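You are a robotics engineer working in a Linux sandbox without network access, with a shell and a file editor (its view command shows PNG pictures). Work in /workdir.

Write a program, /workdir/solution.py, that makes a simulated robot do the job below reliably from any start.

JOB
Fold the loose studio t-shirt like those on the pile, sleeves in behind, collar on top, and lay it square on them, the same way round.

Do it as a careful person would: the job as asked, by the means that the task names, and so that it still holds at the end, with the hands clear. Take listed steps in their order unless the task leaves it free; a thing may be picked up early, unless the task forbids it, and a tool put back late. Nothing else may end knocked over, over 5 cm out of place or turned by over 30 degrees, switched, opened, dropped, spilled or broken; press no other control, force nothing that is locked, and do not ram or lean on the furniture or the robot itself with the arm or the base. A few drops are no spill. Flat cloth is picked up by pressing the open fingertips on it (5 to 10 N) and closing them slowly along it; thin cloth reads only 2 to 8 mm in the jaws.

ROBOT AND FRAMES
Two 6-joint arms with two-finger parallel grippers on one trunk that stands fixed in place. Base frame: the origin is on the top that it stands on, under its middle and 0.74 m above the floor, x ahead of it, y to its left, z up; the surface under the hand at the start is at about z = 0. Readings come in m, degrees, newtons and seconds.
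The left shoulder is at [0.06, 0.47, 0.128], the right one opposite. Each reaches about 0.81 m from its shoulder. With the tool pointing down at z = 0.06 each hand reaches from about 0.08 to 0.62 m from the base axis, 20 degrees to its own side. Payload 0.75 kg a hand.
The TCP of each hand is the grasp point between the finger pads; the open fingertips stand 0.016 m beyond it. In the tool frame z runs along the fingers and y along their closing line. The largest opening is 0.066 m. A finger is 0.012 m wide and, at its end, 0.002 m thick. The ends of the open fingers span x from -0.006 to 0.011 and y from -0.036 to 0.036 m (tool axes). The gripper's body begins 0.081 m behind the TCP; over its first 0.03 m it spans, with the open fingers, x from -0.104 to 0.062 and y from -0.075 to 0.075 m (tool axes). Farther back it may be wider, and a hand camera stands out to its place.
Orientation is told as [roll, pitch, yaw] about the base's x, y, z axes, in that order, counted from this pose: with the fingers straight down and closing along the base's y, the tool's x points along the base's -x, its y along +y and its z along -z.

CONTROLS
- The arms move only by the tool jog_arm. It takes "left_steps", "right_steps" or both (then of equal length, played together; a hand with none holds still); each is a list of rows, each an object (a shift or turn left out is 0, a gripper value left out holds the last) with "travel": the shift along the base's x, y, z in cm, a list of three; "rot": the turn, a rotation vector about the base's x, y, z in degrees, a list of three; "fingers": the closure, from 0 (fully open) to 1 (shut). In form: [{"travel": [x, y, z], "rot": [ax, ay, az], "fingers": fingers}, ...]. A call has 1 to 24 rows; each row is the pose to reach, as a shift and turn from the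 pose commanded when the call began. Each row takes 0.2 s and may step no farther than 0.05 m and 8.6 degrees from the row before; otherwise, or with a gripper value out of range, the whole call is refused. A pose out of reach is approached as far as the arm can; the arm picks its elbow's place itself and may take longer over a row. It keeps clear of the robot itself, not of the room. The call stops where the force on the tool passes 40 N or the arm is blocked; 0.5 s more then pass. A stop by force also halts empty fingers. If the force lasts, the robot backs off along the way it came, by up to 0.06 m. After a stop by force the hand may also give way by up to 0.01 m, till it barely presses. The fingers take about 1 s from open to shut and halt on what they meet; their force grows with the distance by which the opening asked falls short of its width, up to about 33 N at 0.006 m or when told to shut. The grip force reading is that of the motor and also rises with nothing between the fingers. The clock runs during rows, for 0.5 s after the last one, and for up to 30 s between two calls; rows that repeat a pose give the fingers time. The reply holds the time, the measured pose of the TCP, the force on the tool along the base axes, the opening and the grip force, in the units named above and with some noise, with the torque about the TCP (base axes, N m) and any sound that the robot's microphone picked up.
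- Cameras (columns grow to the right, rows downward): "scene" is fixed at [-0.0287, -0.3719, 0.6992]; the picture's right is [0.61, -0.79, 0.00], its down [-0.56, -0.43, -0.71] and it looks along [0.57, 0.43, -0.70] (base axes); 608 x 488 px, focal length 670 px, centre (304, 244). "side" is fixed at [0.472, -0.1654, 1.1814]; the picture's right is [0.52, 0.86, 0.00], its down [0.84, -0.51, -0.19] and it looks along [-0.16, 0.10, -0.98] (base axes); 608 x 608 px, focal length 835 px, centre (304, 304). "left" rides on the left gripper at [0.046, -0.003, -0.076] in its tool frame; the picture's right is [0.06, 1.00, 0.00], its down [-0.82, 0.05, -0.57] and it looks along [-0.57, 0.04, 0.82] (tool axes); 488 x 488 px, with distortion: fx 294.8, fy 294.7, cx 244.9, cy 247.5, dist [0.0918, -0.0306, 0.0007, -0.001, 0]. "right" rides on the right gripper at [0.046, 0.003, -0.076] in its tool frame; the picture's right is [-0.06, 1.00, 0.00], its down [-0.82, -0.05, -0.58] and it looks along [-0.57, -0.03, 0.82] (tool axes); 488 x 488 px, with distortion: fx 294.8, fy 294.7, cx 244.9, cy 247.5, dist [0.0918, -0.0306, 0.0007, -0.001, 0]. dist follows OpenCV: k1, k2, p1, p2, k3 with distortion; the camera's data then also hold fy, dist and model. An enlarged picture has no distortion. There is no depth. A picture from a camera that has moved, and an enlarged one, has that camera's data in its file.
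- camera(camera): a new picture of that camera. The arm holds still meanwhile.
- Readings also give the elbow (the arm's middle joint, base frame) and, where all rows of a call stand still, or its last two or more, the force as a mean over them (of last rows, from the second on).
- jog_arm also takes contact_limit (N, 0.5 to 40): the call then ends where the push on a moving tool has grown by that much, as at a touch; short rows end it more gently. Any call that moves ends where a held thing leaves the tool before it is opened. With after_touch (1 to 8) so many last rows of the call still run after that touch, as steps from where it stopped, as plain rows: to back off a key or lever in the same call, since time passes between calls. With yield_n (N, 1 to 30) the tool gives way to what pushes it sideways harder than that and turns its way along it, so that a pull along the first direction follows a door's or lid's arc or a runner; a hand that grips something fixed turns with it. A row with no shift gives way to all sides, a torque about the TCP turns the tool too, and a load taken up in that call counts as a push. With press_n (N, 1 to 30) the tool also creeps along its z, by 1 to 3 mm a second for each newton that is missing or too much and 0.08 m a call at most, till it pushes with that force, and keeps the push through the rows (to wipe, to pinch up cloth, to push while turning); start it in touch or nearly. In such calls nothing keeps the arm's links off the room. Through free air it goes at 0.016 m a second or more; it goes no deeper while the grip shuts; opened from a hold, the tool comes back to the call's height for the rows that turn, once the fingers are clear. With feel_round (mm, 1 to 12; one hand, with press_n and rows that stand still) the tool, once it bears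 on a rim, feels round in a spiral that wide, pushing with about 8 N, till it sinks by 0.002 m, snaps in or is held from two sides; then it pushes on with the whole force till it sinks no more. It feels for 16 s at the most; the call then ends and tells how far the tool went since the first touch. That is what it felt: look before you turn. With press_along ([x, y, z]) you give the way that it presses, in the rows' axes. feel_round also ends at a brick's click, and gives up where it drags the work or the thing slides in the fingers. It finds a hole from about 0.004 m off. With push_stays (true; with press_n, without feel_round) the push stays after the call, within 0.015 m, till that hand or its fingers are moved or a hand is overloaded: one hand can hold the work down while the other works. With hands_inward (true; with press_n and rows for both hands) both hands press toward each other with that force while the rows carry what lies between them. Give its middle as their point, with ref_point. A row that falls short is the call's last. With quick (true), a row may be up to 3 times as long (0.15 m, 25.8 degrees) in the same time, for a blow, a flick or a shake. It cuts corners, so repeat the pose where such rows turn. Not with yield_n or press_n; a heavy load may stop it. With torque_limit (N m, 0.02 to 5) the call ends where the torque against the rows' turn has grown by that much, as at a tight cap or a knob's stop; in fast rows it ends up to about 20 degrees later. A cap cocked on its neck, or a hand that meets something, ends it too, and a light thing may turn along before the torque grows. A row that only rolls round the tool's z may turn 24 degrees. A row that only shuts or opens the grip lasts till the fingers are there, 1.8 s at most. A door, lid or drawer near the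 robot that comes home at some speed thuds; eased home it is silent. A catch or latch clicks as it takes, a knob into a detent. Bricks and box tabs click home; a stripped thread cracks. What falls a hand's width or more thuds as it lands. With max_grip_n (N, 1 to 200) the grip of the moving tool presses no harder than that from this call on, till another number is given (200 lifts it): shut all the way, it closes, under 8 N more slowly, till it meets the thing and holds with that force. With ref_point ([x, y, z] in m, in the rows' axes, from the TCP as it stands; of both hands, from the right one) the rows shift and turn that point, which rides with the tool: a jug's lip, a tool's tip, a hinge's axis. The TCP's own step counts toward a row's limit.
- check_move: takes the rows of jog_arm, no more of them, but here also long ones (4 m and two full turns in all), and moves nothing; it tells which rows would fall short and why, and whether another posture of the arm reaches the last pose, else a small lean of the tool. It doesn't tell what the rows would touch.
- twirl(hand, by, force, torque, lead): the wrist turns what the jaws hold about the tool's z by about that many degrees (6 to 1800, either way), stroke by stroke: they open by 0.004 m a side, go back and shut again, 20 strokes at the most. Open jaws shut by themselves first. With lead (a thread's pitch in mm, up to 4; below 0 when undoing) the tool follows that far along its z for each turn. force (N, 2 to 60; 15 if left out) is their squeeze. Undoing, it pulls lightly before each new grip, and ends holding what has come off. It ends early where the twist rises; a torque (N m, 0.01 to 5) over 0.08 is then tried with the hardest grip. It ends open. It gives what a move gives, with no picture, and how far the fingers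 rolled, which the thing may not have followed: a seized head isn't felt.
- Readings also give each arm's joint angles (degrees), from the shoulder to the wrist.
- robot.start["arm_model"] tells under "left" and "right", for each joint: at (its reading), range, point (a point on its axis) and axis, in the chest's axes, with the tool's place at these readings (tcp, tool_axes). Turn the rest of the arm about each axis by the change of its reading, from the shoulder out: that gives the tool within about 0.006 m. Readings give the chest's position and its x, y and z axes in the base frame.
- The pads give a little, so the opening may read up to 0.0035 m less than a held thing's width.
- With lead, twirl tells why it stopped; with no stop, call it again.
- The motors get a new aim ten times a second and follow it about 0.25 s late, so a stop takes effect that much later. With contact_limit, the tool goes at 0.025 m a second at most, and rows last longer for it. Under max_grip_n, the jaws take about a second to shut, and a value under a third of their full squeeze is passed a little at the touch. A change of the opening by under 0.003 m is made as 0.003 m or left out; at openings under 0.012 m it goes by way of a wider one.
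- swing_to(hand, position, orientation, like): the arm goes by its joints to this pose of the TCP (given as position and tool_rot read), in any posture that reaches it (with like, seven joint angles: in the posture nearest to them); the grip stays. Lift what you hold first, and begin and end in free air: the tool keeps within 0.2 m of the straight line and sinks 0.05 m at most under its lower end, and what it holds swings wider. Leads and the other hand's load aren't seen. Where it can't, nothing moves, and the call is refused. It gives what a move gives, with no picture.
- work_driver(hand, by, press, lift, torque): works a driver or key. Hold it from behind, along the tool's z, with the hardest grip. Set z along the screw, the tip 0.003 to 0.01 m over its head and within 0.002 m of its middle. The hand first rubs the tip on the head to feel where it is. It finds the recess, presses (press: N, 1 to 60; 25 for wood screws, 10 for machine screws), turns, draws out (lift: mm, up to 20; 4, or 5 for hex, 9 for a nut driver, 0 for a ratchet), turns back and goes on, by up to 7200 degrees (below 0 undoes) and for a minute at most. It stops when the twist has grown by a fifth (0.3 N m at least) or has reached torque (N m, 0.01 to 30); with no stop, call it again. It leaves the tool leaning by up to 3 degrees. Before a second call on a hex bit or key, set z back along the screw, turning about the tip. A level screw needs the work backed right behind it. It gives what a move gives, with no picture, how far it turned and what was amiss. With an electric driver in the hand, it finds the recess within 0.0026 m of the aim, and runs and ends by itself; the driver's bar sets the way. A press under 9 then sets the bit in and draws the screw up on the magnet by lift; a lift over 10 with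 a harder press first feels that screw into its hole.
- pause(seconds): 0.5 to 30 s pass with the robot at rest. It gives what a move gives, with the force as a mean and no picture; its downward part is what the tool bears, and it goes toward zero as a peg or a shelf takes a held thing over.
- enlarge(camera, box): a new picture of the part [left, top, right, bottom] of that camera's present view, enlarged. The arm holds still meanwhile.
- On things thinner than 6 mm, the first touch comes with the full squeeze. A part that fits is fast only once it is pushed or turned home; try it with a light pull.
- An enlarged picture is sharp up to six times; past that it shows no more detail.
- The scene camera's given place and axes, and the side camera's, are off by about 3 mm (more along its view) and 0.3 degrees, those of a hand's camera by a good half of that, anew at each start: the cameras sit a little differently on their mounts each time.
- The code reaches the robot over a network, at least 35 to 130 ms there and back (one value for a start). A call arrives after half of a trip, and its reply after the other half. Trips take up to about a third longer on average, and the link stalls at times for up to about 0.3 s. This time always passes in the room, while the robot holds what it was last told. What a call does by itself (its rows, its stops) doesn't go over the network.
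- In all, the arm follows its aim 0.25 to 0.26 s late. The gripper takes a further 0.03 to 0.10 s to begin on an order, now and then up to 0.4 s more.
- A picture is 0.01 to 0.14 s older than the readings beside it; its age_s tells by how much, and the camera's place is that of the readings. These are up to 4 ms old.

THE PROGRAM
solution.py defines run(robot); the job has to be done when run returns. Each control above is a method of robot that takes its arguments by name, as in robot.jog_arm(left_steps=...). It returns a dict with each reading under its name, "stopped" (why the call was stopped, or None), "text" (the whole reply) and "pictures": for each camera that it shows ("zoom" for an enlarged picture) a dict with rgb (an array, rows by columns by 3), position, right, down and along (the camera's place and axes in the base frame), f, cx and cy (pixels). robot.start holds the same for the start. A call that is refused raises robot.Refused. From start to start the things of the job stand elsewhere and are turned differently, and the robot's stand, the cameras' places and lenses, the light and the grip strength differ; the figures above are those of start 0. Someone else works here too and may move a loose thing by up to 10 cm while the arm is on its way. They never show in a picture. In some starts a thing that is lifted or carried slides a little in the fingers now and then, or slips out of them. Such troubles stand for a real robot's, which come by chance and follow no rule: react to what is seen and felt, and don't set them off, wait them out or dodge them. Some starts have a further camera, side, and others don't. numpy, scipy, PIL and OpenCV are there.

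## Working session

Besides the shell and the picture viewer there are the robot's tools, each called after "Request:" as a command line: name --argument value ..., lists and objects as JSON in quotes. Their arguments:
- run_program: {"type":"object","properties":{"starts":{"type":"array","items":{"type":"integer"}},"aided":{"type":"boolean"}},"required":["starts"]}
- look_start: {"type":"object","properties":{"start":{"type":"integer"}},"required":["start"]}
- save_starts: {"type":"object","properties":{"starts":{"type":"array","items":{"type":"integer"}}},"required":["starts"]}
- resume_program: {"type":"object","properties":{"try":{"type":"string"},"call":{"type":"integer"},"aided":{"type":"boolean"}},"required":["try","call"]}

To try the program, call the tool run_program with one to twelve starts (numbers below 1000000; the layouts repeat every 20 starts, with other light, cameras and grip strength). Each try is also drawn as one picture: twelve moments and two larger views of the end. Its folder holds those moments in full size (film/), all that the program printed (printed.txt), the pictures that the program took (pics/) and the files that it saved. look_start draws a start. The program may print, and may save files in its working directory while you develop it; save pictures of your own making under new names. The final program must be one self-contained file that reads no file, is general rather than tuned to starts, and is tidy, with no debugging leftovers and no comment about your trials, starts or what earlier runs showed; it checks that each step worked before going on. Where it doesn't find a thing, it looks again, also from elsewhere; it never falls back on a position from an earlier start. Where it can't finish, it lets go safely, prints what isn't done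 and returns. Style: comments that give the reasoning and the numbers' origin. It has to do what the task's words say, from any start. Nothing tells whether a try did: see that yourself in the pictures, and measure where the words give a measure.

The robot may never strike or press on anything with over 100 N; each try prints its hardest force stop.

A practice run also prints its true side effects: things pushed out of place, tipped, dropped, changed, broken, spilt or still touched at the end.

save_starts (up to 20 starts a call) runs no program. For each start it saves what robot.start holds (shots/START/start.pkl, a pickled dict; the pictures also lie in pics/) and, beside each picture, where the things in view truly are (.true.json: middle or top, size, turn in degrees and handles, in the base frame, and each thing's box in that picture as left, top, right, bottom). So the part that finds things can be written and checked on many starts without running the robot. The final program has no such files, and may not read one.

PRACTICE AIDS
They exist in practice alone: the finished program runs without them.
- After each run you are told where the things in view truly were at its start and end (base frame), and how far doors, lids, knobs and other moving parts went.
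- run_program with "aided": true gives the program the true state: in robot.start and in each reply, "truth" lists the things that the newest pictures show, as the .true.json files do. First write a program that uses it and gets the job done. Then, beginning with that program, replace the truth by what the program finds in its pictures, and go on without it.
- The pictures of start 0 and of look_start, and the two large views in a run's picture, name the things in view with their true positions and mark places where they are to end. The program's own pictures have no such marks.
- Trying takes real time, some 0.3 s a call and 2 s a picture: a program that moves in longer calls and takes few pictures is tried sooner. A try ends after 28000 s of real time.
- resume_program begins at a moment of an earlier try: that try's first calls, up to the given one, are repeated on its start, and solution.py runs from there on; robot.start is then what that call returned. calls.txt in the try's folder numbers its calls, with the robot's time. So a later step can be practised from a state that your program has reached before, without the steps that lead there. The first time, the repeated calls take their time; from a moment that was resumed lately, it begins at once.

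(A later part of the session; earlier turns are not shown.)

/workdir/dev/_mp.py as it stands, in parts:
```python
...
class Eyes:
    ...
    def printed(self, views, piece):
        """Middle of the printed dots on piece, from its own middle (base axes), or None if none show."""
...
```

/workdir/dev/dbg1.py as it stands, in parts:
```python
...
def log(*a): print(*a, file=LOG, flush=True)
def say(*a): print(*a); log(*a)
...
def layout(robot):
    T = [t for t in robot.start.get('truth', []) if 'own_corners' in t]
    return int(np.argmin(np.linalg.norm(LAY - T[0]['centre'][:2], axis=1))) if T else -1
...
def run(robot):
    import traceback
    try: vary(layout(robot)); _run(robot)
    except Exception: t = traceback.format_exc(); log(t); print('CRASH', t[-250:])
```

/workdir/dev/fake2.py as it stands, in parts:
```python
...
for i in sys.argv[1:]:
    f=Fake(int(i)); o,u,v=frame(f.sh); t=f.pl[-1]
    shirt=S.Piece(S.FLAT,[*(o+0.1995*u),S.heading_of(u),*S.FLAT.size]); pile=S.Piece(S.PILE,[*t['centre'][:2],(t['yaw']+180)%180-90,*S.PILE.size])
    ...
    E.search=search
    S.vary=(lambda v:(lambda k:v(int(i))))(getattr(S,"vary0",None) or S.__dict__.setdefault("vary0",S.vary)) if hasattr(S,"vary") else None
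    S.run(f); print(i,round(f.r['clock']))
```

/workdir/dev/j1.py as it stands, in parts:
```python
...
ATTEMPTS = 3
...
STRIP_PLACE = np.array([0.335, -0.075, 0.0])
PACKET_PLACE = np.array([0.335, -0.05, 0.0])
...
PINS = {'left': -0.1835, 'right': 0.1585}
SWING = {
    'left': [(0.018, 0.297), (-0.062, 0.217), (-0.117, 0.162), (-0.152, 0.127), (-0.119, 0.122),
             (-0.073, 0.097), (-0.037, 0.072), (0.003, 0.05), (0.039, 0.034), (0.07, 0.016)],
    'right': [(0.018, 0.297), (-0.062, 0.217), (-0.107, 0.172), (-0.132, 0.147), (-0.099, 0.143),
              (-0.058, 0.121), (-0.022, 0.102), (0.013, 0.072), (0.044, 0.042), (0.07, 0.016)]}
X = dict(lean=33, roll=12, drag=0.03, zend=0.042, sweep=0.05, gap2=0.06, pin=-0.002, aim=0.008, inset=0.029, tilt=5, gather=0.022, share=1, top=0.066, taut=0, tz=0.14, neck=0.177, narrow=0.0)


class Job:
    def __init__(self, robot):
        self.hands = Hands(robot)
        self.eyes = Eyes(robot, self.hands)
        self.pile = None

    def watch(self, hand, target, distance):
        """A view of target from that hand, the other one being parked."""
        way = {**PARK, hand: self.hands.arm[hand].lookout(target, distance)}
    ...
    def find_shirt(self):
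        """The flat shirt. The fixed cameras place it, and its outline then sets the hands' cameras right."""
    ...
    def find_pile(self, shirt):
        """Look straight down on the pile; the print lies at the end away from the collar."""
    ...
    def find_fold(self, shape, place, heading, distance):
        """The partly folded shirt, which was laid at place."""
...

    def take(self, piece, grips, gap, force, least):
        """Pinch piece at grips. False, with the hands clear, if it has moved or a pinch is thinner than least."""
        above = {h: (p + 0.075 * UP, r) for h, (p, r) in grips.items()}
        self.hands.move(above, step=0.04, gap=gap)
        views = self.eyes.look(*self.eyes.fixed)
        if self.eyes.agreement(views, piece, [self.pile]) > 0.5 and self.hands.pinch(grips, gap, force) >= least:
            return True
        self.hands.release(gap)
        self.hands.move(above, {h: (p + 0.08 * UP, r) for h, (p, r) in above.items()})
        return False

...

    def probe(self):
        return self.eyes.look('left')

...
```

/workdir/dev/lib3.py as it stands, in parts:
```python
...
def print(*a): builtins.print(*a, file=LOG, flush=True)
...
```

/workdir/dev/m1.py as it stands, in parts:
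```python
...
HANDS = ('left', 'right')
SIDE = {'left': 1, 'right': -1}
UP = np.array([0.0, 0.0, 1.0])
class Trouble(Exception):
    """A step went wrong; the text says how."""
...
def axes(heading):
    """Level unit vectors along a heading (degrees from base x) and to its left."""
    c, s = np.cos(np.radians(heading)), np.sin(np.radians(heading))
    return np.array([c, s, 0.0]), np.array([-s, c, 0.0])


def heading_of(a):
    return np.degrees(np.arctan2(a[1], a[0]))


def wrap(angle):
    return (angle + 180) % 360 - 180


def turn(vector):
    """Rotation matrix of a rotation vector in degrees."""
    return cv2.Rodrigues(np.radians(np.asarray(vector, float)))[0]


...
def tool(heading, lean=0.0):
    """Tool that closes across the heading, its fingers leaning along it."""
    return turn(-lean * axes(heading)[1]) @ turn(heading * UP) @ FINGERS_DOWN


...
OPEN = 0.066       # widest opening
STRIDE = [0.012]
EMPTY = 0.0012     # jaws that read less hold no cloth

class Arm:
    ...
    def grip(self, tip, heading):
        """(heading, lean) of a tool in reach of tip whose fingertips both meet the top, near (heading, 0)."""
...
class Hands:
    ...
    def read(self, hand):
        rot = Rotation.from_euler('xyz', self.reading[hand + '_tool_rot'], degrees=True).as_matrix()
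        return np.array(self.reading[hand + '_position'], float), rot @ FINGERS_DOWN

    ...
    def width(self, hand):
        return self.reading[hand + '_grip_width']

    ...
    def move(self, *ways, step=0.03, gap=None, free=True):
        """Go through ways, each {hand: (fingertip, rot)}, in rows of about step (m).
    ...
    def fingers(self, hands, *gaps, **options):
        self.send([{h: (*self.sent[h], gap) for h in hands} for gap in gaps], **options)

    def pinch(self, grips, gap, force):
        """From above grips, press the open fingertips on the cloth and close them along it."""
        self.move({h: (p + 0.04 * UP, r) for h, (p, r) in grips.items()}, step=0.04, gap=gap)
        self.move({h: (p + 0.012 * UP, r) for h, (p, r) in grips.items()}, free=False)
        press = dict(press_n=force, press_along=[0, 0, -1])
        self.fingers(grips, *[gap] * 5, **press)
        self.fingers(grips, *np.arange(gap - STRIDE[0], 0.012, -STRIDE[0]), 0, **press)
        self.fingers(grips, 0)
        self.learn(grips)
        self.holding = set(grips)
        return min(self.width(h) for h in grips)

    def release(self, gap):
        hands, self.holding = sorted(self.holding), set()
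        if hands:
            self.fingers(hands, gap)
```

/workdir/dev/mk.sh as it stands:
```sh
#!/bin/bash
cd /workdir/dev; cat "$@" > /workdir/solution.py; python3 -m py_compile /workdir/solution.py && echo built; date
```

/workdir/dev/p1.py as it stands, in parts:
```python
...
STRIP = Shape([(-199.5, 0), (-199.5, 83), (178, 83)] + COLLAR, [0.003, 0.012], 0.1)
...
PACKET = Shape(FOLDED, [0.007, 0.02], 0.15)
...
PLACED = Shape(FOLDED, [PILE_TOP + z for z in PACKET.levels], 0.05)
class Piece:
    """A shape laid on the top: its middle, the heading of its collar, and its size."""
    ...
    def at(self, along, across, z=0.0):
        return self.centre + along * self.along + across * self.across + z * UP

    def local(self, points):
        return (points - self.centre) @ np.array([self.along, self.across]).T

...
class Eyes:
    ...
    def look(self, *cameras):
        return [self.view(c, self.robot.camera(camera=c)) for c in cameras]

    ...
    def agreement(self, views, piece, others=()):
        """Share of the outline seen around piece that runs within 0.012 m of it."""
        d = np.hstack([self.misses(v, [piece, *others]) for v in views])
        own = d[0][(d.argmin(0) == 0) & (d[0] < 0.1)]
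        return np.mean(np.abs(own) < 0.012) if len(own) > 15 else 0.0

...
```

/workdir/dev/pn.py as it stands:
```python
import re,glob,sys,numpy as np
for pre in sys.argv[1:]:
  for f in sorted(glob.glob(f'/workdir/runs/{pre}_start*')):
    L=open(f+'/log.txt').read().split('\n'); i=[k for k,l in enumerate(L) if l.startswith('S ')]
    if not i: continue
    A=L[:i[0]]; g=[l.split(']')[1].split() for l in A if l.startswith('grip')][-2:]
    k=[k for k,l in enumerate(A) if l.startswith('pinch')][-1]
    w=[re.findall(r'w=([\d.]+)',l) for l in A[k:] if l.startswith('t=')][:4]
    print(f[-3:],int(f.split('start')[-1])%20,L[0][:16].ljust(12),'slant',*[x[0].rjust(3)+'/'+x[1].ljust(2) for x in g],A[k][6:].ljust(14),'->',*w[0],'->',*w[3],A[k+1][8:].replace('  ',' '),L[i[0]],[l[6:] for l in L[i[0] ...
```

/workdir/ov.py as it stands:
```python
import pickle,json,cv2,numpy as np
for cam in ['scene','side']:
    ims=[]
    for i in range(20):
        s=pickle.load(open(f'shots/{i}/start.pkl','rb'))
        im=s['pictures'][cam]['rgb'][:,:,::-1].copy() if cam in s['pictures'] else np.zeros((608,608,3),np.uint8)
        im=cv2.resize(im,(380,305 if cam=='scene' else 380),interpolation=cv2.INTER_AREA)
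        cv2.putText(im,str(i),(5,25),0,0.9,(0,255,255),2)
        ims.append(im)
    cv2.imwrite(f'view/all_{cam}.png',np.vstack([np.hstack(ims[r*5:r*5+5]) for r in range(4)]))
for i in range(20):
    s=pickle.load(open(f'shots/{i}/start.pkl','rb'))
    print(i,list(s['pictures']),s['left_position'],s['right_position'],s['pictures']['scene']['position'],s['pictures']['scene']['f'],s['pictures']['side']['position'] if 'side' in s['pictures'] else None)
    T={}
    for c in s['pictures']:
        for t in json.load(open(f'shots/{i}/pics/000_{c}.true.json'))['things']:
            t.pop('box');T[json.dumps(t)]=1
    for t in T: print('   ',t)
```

```bash
cd /workdir/dev; head -1 ../runs/024_start300/log.txt; sed -i "s/L.split('\\\\n')\[0\]\[:14\]/open(f+'\/printed.txt').readline().strip()[:14]/" st.py; sed -i 's/L\[0\]\[:16\]/L[1][:16]/' pn.py; python3 pn.py 024 | cut -c1-100; python3 st.py 024 2>/dev/null; python3 ov.py 024 301,313,303,302,315,306,304,307,312,310,316,300 0.15 right:packet-1:0.34,-0.05,0.02 left:-1:P 2>/dev/null; tail -n 8 ../runs/024_start300/log.txt | cut -c1-250
```

```text
/workdir/runs/024_start300 ['log.txt', '.link', 'solution.py', 'printed.txt', 'pics'] ['011_start15', '007_start1', '008_start8', '014_start6', '013_start12']
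300 0 50 10 4      slant -50/28   0/28 0.0051 0.0051  -> 0.0048 0.0048 -> 0.0048 0.0048 [ 6 -5 9] [5
301 1 50 7 12      slant   0/0   25/32 0.0041 0.0044  -> 0.0041 0.0041 -> 0.0041 0.0041 [ 3 0 -1] [ 
302 2 50 10 4      slant   0/-12   0/8  0.0047 0.0047  -> 0.0043 0.0047 -> 0.0043 0.0047 [-2 -2 3] [
303 3 36 10 4      slant   0/0   30/32 0.0068 0.0028  -> 0.0036 0.0026 -> 0.0034 0.0026 [ 2 -1 1] [6
304 4 50 7 12      slant   0/0    0/20 0.0046 0.005   -> 0.0044 0.0048 -> 0.0042 0.0046 [ 0 -1 2] [ 
306 6 36 10 4      slant   0/-12   0/16 0.0034 0.0051  -> 0.0032 0.0031 -> 0.0032 0.0029 [ 2 -3 5] [
307 7 50 7 12      slant -40/24   0/16 0.0036 0.0059  -> 0.0034 0.0037 -> 0.0033 0.0037 [ 3 -4 12] [
310 10 36 10 4      slant -15/20   0/28 0.0058 0.0065  -> 0.0032 0.0032 -> 0.0032 0.0032 [ 1 -8 1] [
312 12 36 10 4      slant -40/20   0/4  0.003 0.0032   -> 0.0029 0.003 -> 0.0029 0.003 [ 2 -6 6] [ 1
313 13 50 10 4      slant   0/8    0/20 0.0052 0.0049  -> 0.0032 0.0045 -> 0.0032 0.0045 [ 2 -4 7] [
315 15 50 7 12      slant   0/-4   0/24 0.0042 0.0049  -> 0.0042 0.0049 -> 0.0042 0.0049 [-1 -2 2] [
316 16 50 10 4      slant   0/0    0/16 0.0038 0.0054  -> 0.0035 0.0049 -> 0.0035 0.0046 [4 1 8] [ 2
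300 50 10 4        S 76/-85 63/-83 62/-83 nk -13 top 23
301 50 7 12        S 76/-84 69/-81 67/-72 nk   9 top 26 | P L187 78/-83 82/-85 95/-94 nk 89   5 hem 91 89 top 43 | F -108..98 -105..79
302 50 10 4        S 76/-70 76/-78 79/-75 nk  -2 top 23 | P L196 81/-84 87/-90 93/-92 nk 101   1 hem 68 43 top 50 | F -113..95 -104..104
303 36 10 4        S 77/-76 76/-80 75/-71 nk   0 top 25 | P L196 74/-87 86/-91 96/-101 nk 98  -7 hem 78 72 top 40 | F -105..102 -111..87
304 50 7 12        S 75/-76 74/-77 73/-74 nk  -3 top 23 | P L185 83/-82 85/-87 94/-95 nk 96 -13 hem 81 76 top 46 | F -99..99 -91..105
306 36 10 4        S 79/-77 77/-84 78/-78 nk   5 top 23 | P L189 83/-88 89/-90 94/-94 nk 99   9 hem 81 67 top 39 | F -119..105 -106..94
307 50 7 12        S 88/-84 62/-82 62/-82 nk -13 top 25 | P L184 75/-84 88/-87 103/-88 nk 96 -10 hem 81 84 top 37 | F -98..108 -103..94
310 36 10 4        S 80/-84 75/-84 76/-74 nk -18 top 23 | P L190 82/-83 86/-88 94/-91 nk 97 -17 hem 84 90 top 40 | F -123..91 -92..97
312 36 10 4        S 98/-80 70/-85 71/-80 nk  -2 top 21 | P L193 83/-82 84/-85 91/-86 nk 103  10 hem 72 64 top 42 | F -110..97 -86..99
313 50 10 4        S 80/-86 74/-83 69/-71 nk  -2 top 23 | P L186 77/-84 92/-87 109/-89 nk 88 -10 hem 78 89 top 38 | F -110..97 -109..87
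315 50 7 12        S 79/-82 77/-80 73/-76 nk   0 top 23 | P L189 82/-85 90/-89 101/-93 nk 92   2 hem 83 82 top 42 | F -102..92 -103..109
316 50 10 4        S 79/-79 77/-82 77/-74 nk   2 top 23 | P L181 85/-83 88/-85 95/-92 nk 97   3 hem 91 77 top 47 | F -97..109 -94..97
t=48.6 left [343 132 160] err=[ 0  0 -2] w=0.0656 q=[ 39.   3. 104.  30.  57. -67.] right [ 353 -248  160] err=[ 1  4 -1] w=0.0659 q=[ 19.  -5. 113.  36.  66. -86.]
t=50.0 left [346  -4  81] err=[ 2  2 -3] w=0.0598 q=[ 52.  26.  86.  28.  47. -57.] right [ 349 -112   81] err=[-2  0 -2] w=0.0598 q=[ 39.  12. 108.  39.  47. -76.]
agree 0.85 [('scene', 0.9), ('side', 0.82)]
t=51.0 left [346  -4  46] err=[ 0 -1  4] w=0.0598 q=[ 52.  28.  89.  30.  42. -60.] right [ 349 -112   46] err=[1 3 5] w=0.0598 q=[ 39.  16. 110.  43.  43. -82.]
t=52.0 left [346  -4  18] err=[ 0 -2 -1] w=0.0598 q=[ 52.  32.  91.  33.  38. -64.] right [ 349 -112   18] err=[-1 -1 -1] w=0.0598 q=[ 38.  19. 112.  48.  39. -89.]
pinch 0.0064 0.0077
   tips [-2 -7  6] [2 1 7]
NOTE 63.4 stopped in row 2 (left hand): the held thing left the tool; the commanded pose i []
```

View /workdir/view/m.png

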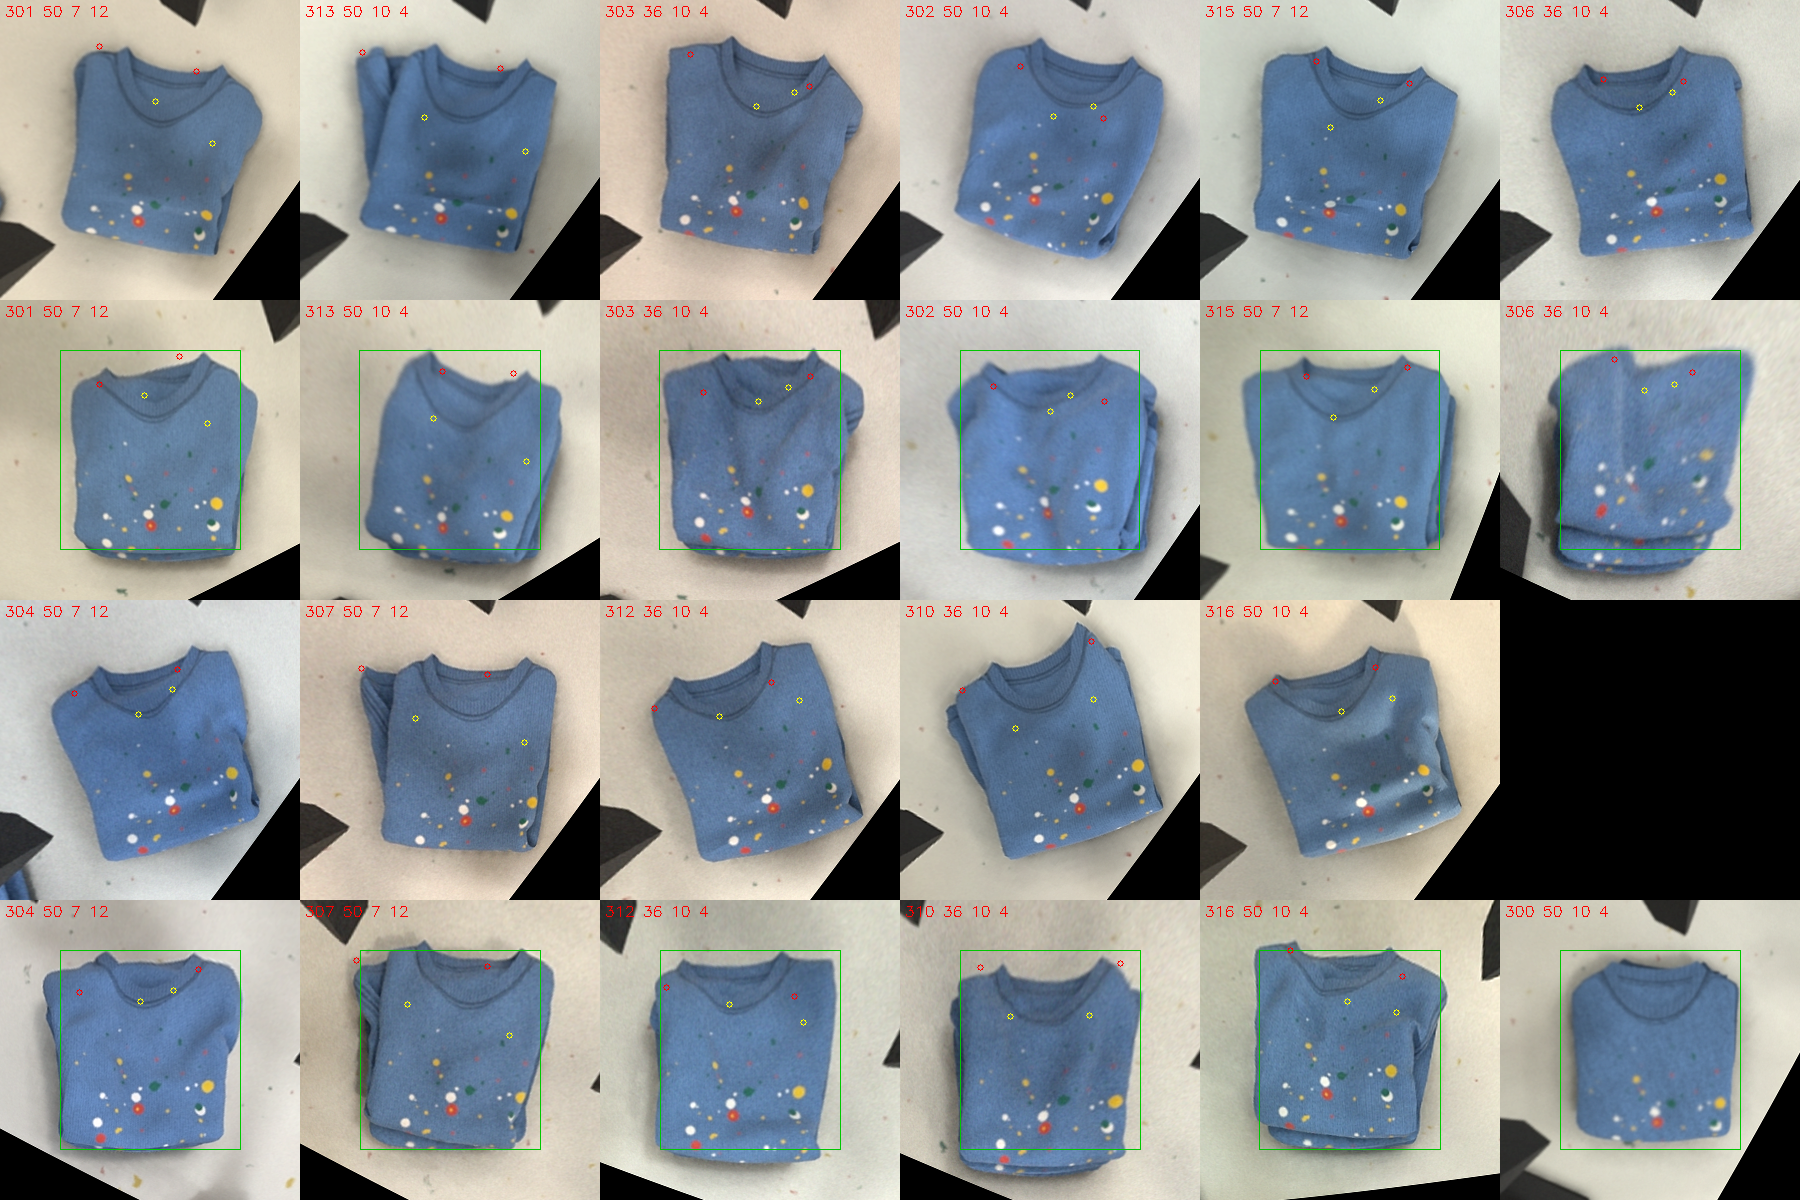

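```bash
cd /workdir/dev; cat > hc.py <<'E'
import re,glob,sys,numpy as np
for pre in sys.argv[1:]:
  rows=[]
  for f in sorted(glob.glob(f'/workdir/runs/{pre}_start*')):
    L=open(f+'/log.txt').read(); M=re.findall(r'\((\d+) (-?\d+)\) (-?[\d.]+) L (\d+) W (\d+) top (\d+) box (.*) own (.*) neck \[ *(-?\d+) +(-?\d+)\]',L)
    s=[x for x in M if int(x[3])>300 and int(x[4])<300]; p=[x for x in M if int(x[3])<300]
    if not p or len(s)>1: continue
    s,p=s[0],p[0]; o=lambda m:np.array(re.findall(r'-?\d+',m[7]),int).reshape(4,2)
    a,b=o(s),o(p); r=np.r_[a[0,1],a[1,1],a[3,1],a[2,1],int(s[9]),b[0,1],b[1,1],b[3,1],b[2,1],int(p[9]),b[0,0],b[1,0],int(p[8])]; rows.append(r)
    print(f[-3:],open(f+'/printed.txt').readline().strip().ljust(12),'hd %4.1f'%float(s[2]),'S hem %4d %4d slv %4d %4d nk %3d | P hem %4d %4d slv %4d %4d nk %3d | u hem %3d %3d nk %3d'%tuple(r))
  print('mean',np.mean(rows,0).round(),'\nsd  ',np.std(rows,0).round())
E
python3 hc.py 022 023 024; cd ../runs/024_start300; ls film; python3 -c "
import cv2,glob,numpy as np
fs=sorted(glob.glob('film/*.png'))[-2:]
cv2.imwrite('/workdir/view/k.png',np.hstack([cv2.imread(f) for f in fs]))"
```

```text
260 1 105 1      hd  0.8 S hem   46   -5 slv  -69   67 nk  -5 | P hem  115  -18 slv  -53   36 nk  -5 | u hem  83  88 nk  87
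262 1 105 0      hd  1.0 S hem   31  -31 slv  -53   20 nk  14 | P hem   61  -59 slv  -13  -39 nk  23 | u hem  86  54 nk 103
263 0.5 125 1    hd -0.2 S hem    7   -3 slv  -51   75 nk -11 | P hem   52  -35 slv  -48   70 nk  -9 | u hem  88  82 nk  96
264 1 105 0      hd  0.6 S hem   16  -41 slv  -63   31 nk   6 | P hem   72  -71 slv  -19  -34 nk   8 | u hem  83  82 nk  98
266 1 125 1      hd -0.4 S hem    2    9 slv  -70   66 nk -13 | P hem   37    1 slv  -32   32 nk  -5 | u hem  57  54 nk 103
267 1 105 1      hd  3.4 S hem   39    0 slv  -69   70 nk -12 | P hem   99  -12 slv  -57   32 nk  -7 | u hem  74  75 nk  91
272 1 125 1      hd  2.0 S hem   35  -18 slv  -64   71 nk -13 | P hem   95  -41 slv  -75   27 nk -28 | u hem  64  80 nk 101
275 0.5 105 0    hd  1.2 S hem   12  -33 slv  -43   17 nk -11 | P hem   43  -60 slv  -46  -38 nk   3 | u hem  85  78 nk  93
276 1 105 0      hd -0.2 S hem   20  -21 slv  -55   63 nk  -1 | P hem   48  -39 slv  -59   42 nk  -4 | u hem  66  74 nk  94
mean [ 23. -16. -60.  53.  -5.  69. -37. -45.  14.  -3.  76.  74.  96.] 
sd   [14. 16.  9. 22.  9. 26. 23. 19. 38. 13. 11. 11.  5.]
281 16 72 33     hd -0.1 S hem    0   11 slv  -40   88 nk -15 | P hem   27  -28 slv  -30   83 nk  -3 | u hem  76  80 nk  97
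282 9 62 15      hd -0.1 S hem   21   -5 slv  -54   81 nk  -3 | P hem   50  -37 slv  -45   66 nk   2 | u hem  82  81 nk  96
283 9 72 15      hd  0.5 S hem   26  -32 slv  -70   58 nk  -2 | P hem   41  -42 slv  -68   -1 nk  -2 | u hem  91  91 nk  85
284 9 72 33      hd  1.9 S hem   22  -15 slv  -68   63 nk -12 | P hem   74  -37 slv  -51   28 nk  -8 | u hem  82  83 nk  90
286 9 80 33      hd  1.7 S hem   14  -11 slv  -69   64 nk  -7 | P hem   30  -38 slv  -41   33 nk  -5 | u hem  39  51 nk  90
290 9 72 15      hd  0.0 S hem   27  -16 slv  -69   58 nk -15 | P hem   80  -37 slv  -58   28 nk -16 | u hem  89  63 nk  95
292 9 62 33      hd  0.9 S hem   47  -63 slv  -60   54 nk  -8 | P hem   88  -65 slv  -25   11 nk  -4 | u hem  83  84 nk 101
295 16 62 33     hd  1.6 S hem   19  -13 slv  -72   65 nk -10 | P hem   31  -36 slv  -52   40 nk   0 | u hem  86  75 nk  99
296 9 80 15      hd  0.6 S hem   12  -17 slv  -58   58 nk  -6 | P hem   54  -35 slv  -38    4 nk  -1 | u hem  79  66 nk  92
mean [ 21. -18. -62.  65.  -9.  53. -39. -45.  32.  -4.  79.  75.  94.] 
sd   [12. 19. 10. 11.  4. 22. 10. 13. 26.  5. 15. 12.  5.]
301 50 7 12      hd -0.9 S hem   37  -15 slv  -40   58 nk   9 | P hem   78  -22 slv  -54   11 nk   5 | u hem  91  89 nk  89
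302 50 10 4      hd  1.3 S hem   19   -4 slv  -59   57 nk  -2 | P hem   56  -38 slv  -25   10 nk   1 | u hem  68  43 nk 101
303 36 10 4      hd -1.5 S hem   14  -15 slv  -63   60 nk   0 | P hem   76  -46 slv  -33    1 nk  -7 | u hem  78  72 nk  98
304 50 7 12      hd  0.7 S hem    9  -13 slv  -71   59 nk  -3 | P hem   65  -40 slv  -30    9 nk -13 | u hem  81  76 nk  96
306 36 10 4      hd  0.5 S hem   22  -19 slv  -68   53 nk   5 | P hem   38  -41 slv  -29    6 nk   9 | u hem  81  67 nk  99
307 50 7 12      hd  2.7 S hem   90  -21 slv  -75   66 nk -13 | P hem  105  -21 slv  -63   48 nk -10 | u hem  81  84 nk  96
310 36 10 4      hd -1.2 S hem   29  -26 slv  -64   65 nk -18 | P hem   71  -67 slv  -51   32 nk -17 | u hem  84  90 nk  97
312 36 10 4      hd  0.3 S hem  113  -14 slv  -72   57 nk  -2 | P hem   85  -35 slv  -56   25 nk  10 | u hem  72  64 nk 103
313 50 10 4      hd -1.0 S hem   62  -17 slv  -64   74 nk  -2 | P hem  106  -32 slv  -73   33 nk -10 | u hem  78  89 nk  88
315 50 7 12      hd  1.7 S hem   10  -23 slv  -64   64 nk   0 | P hem   51  -45 slv  -20   23 nk   2 | u hem  83  82 nk  92
316 50 10 4      hd  1.2 S hem   31  -25 slv  -69   53 nk   2 | P hem   57  -42 slv  -49    3 nk   3 | u hem  91  77 nk  97
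mean [ 40. -17. -64.  61.  -2.  72. -39. -44.  18.  -2.  81.  76.  96.] 
sd   [33.  6.  9.  6.  7. 20. 12. 17. 14.  9.  7. 13.  4.]
00_0s.png
01_2s.png
02_9s.png
03_15s.png
04_15s.png
05_27s.png
06_32s.png
07_38s.png
08_46s.png
09_50s.png
10_61s.png
11_63s.png
```

View /workdir/view/k.png

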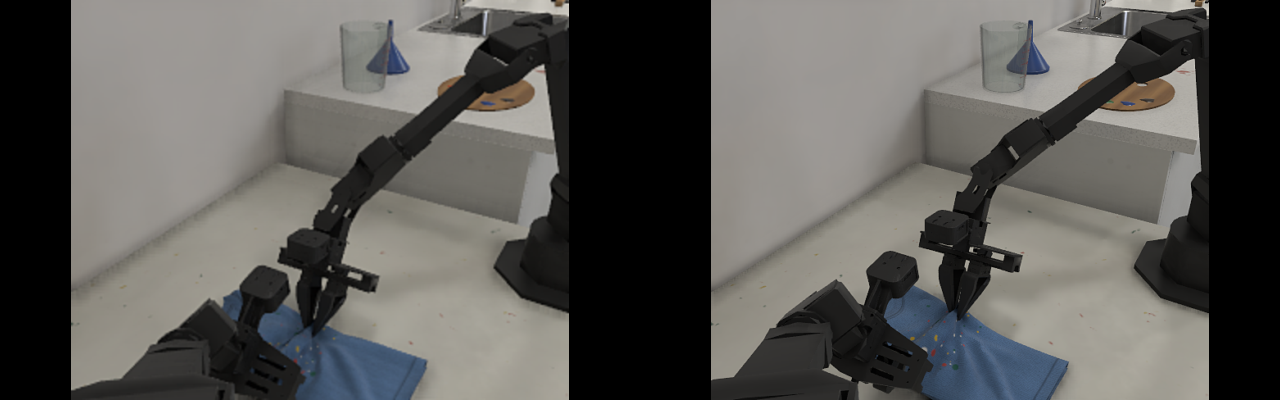

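```bash
cd /workdir/dev; cp j1.py j1_024.py; python3 - <<'E'
s=open('j1.py').read()
a=s.index("    def take("); b=s.index("    def probe(")
s=s[:a]+'''    def take(self, piece, grips, gap, least):
        """Pinch piece at grips and lift it a little. Gives where the fingertips took it.

        Gives None, with the hands clear, if the piece has been moved or a pinch is thinner than least.
        """
        hands = self.hands
        above = {h: (p + 0.075 * UP, r) for h, (p, r) in grips.items()}
        hands.move(above, step=0.04, gap=gap)
        if self.eyes.agreement(self.eyes.look(*self.eyes.fixed), piece, [self.pile]) > 0.5:
            thinnest = hands.pinch(grips, gap)
            taken = {h: np.r_[hands.tip(h)[0][:2], p[2]] for h, (p, _) in grips.items()}
            if thinnest >= least:
                hands.move({h: (taken[h] + 0.04 * UP, r) for h, (_, r) in grips.items()})
                if min(hands.width(h) for h in grips) >= 0.7 * least:
                    hands.holding = set(grips)
                    return taken
                hands.move({h: (taken[h] + 0.008 * UP, r) for h, (_, r) in grips.items()}, free=False)
            hands.fingers(grips, gap)
        hands.move(above, {h: (p + 0.08 * UP, r) for h, (p, r) in above.items()})
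        return None

    def fold_sides(self):
        hands = self.hands
        for attempt in range(ATTEMPTS):
            shirt = self.find_shirt()
            self.find_pile(shirt)
            line = X['line']
            slants = {h: hands.arm[h].grip(shirt.at(PINS[h], line[h], 0.002), shirt.heading) for h in HANDS}
            askew = {h: abs(np.sin(np.radians(slants[h][0] - shirt.heading))) for h in HANDS}
            spread = {h: SIDE[h] * X['gap1'] / 4 * askew[h] for h in HANDS}
            grips = {h: (shirt.at(PINS[h] + spread[h], line[h] - X['deeper'] * askew[h] * (h == 'left'), 0.002), tool(*slants[h])) for h in HANDS}
            hands.move({h: (p + 0.18 * UP - 0.04 * (h == 'right') * shirt.across, r) for h, (p, r) in grips.items()}, step=0.045)
            taken = self.take(shirt, grips, X['gap1'], 0.0024)
            if taken:
                break
        else:
            raise Trouble('the shirt could not be picked up')
        pins = {h: shirt.local(taken[h])[0] + spread[h] - SIDE[h] * X['stretch'] for h in HANDS}

        def held(places, share=1.0):
            centre = shirt.centre + share * (STRIP_PLACE - shirt.centre)
            along, across = axes((1 - share) * shirt.heading)
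            way = {}
            for h, (side, z) in zip(HANDS, places):
                heading, lean = slants[h][0] - share * shirt.heading, slants[h][1]
                rot = tool(heading, lean)
                if h == 'left':
                    rot = turn(-X['roll1'] * share * along) @ tool(heading, lean * (1 - share))
                way[h] = (centre + pins[h] * along + side * across + z * UP, rot)
            return way
        hands.move(*[held([(line[h] + share * (X['top'] - line[h]), z) for h in HANDS], share) for share, z in
                     ((0.3, 0.142), (0.6, 0.222), (0.85, 0.292), (1, 0.35))], step=0.04)
        hands.fingers(HANDS, None, None, None)
        n = X['narrow']
        less = [(0, 0), (0, 0), (0.5, 0.5), (1, 1), (1.15, 0.85), (1.35, 0.65), (1.5, 0.5), (1.7, 0.3), (1.85, 0.15), (2, 0)]
        taut = X['taut'] * np.array([1, 0.6, 0.25] + [0] * 7)
        low = X['low'] * np.array([0, 0, 0, 0, 0, 0.012, 0.024, 0.017, 0.008, 0])
        swing = [held(np.array(places) - np.outer(n, d) + [1.5 * np.mean(n) + t, 0] - [[0, l], [0, 0]])
                 for places, d, t, l in zip(zip(*SWING.values()), less, taut, low)]
        hands.move(*swing[:4])
        hands.move(*swing[4:-1])
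        hands.move(swing[-1], free=False)
        hands.release(0.03)
        hands.move(held([(0.088, 0.047), (0.08, 0.047)]), held([(0.1, 0.112), (0.085, 0.112)]))

    def fold_in_half(self):
        hands = self.hands
        place, heading = STRIP_PLACE, 0
        for attempt in range(ATTEMPTS):
            strip, outline = self.find_fold(STRIP, place, heading, 0.48)
            place, heading = strip.centre, strip.heading
            ahead = strip.length / 2 - 0.014 - X['neck'] + (0, -0.008, 0.008)[attempt]
            inset = (0.021, 0.026, 0.016)[attempt]
            grips = {h: (strip.at(ahead + SIDE[h] * X['skew'], edge_at(strip, outline, ahead, SIDE[h]) - SIDE[h] * inset, 0.006),
                         tool(heading - 90 * SIDE[h], X['lean'])) for h in HANDS}
            hands.move({h: (strip.at(ahead, SIDE[h] * 0.19, 0.16), grips[h][1]) for h in HANDS}, step=0.045)
            taken = self.take(strip, grips, X['gap2'], (0.0052, 0.0044, 0.003)[attempt])
            if taken:
                break
        else:
            raise Trouble('the shirt could not be picked up for the last fold')
        middle = (taken['left'] + taken['right']) / 2 * [1, 1, 0]
        reach = np.linalg.norm(taken['left'] - taken['right']) / 2
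        final = np.clip(self.pile.heading, -10, 20)

        def held(ahead, z, roll=0, share=1.0, out=0.003):
            along, across = axes(heading + share * (final - heading))
            centre = middle + share * (PACKET_PLACE - middle) + ahead * along + z * UP
            spin = turn(-roll * across) @ turn(share * (final - heading) * UP)
            return {h: (centre + SIDE[h] * (reach + out) * across, spin @ grips[h][1]) for h in HANDS}
        drag, roll, zend = X['drag'], X['roll'], X['zend']
        hands.move(held(0.07, 0.14, share=0.5), held(0.17 + drag, X['ztop']))
        hands.move(held(0.08 + drag, min(0.19, X['ztop'] - 0.015)), held(0.005 + drag, 0.14, roll / 2), held(-0.04 + drag, 0.085, roll),
                   held(-0.06, zend, roll), step=0.049, free=False)
        hands.release(0.03)
        end = -0.06 - X['sweep']
        hands.move(held(end, zend + 0.005, roll), free=False)
        hands.move(held(end, zend + 0.045, roll, out=0.017), held(end, zend + 0.11, roll, out=0.1), step=0.04)
        return final

    def lay_on_pile(self, heading):
        hands = self.hands
        place = PACKET_PLACE
        for attempt in range(ATTEMPTS):
            packet, outline = self.find_fold(PACKET, place, heading, 0.4)
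            place, heading = packet.centre, packet.heading
            self.find_pile(packet)
            pile = self.pile
            slant = X['share'] * np.clip(wrap(heading_of(pile.centre - place) - heading_of(pile.across)), -20, 45)
            ahead = X['pin'] - (packet.width / 2 - X['inset']) * np.tan(np.radians(slant))
            aside = edge_at(packet, outline, ahead, 1) - X['inset']
            tip = packet.at(ahead, aside, 0.006)
            rot = turn(-X['tilt'] * packet.along) @ tool(heading)
            hands.move({'left': (tip + 0.18 * UP, rot)}, step=0.045)
            if self.take(packet, {'left': (tip, rot)}, OPEN, 0.005):
                break
        else:
            raise Trouble('the folded shirt could not be picked up')
        onward = axes(pile.heading + slant)[1]
        end = pile.at(ahead + X['aim'], aside - X['gather'])

        def held(short, z):
            return {'left': (end - short * onward + z * UP, turn((pile.heading - heading) * UP) @ rot)}
        hands.move({'left': (tip + 0.05 * UP + 0.03 * onward, rot)}, free=False)
        self.probe()
        hands.move(*[held(*p) for p in X['path']], step=0.04, free=False)
        self.probe()
        hands.release(0.05)
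        hands.move(held(-0.02, 0.07), held(-0.02, 0.12))
        return Piece(PLACED, [*pile.values[:3], packet.length, packet.width])

'''+s[b:]
s=s.replace("class Job:",'''def edge_at(piece, outline, ahead, side):
    """How far to the left (side 1) or right (-1) of its middle the edge of piece runs, so far ahead."""
    near = outline[(np.abs(outline[:, 0] - ahead) < 0.025) & (np.abs(outline[:, 1] - side * piece.width / 2) < 0.03), 1]
    return np.median(near) if len(near) else side * piece.width / 2


class Job:''')
s=s.replace("pin=-0.002, aim=0.008","pin=0.002, aim=0.004")
open('j1.py','w').write(s)
s=open('m1.py').read()
s=s.replace("*np.arange(gap - STRIDE[0], 0.012, -STRIDE[0]), 0","*np.arange(gap - 0.006, 0.012, -0.006), 0").replace("STRIDE = [0.012]\n","")
s=s.replace("def pinch(self, grips, gap, force):","def pinch(self, grips, gap):").replace("press_n=force","press_n=8").replace("        self.holding = set(grips)\n","")
open('m1.py','w').write(s)
s=open('dbg1.py').read()
s=s.replace("vary(layout(robot))","import os, re; vary(int((re.findall(r'start(\\d+)', os.getcwd()) or [0])[0]))")
open('dbg1.py','w').write(s)
E
cat > x1.py <<'E'

def vary(k):
    v = {320: 'A', 340: 'B', 327: 'A', 347: 'B', 332: 'A', 352: 'B', 333: 'A', 321: 'B', 323: 'A', 330: 'B', 331: 'A', 338: 'B'}.get(k, 'A')
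    say(v); z = 0.11
    X.update(share=0.7, path=[(0.2, 0.075), (0.13, z - 0.012), (0.07, z), (0.03, z), (0.005, 0.085), (0, 0.06)], narrow=np.array([0.011, 0.018]),
             taut=0.035, top=0.095, gap1=0.042, line={'left': 0.074, 'right': 0.066}, low=1, deeper=0.012, stretch=0.002, roll1=15, skew=0, ztop=0.223)
    if v == 'B': X.update(roll1=28, skew=0.002, ztop=0.2)
E
./mk.sh m1.py p1.py j1.py dbg1.py x1.py; sed -i 's/S.vary=(lambda v:(lambda k:v(int(i))))/S.vary=(lambda v:(lambda k:v(int(i))))/; s/f=Fake(int(i))/f=Fake(int(i)%20)/' fake2.py; OMP_NUM_THREADS=1 timeout 500 python3 fake2.py 320 340 347 352 321 330 331 338 2>&1 | tail -30
```

```text
built
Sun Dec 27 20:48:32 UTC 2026
320 94
340 93
347 91
352 90
321 90
330 93
331 91
338 90
```

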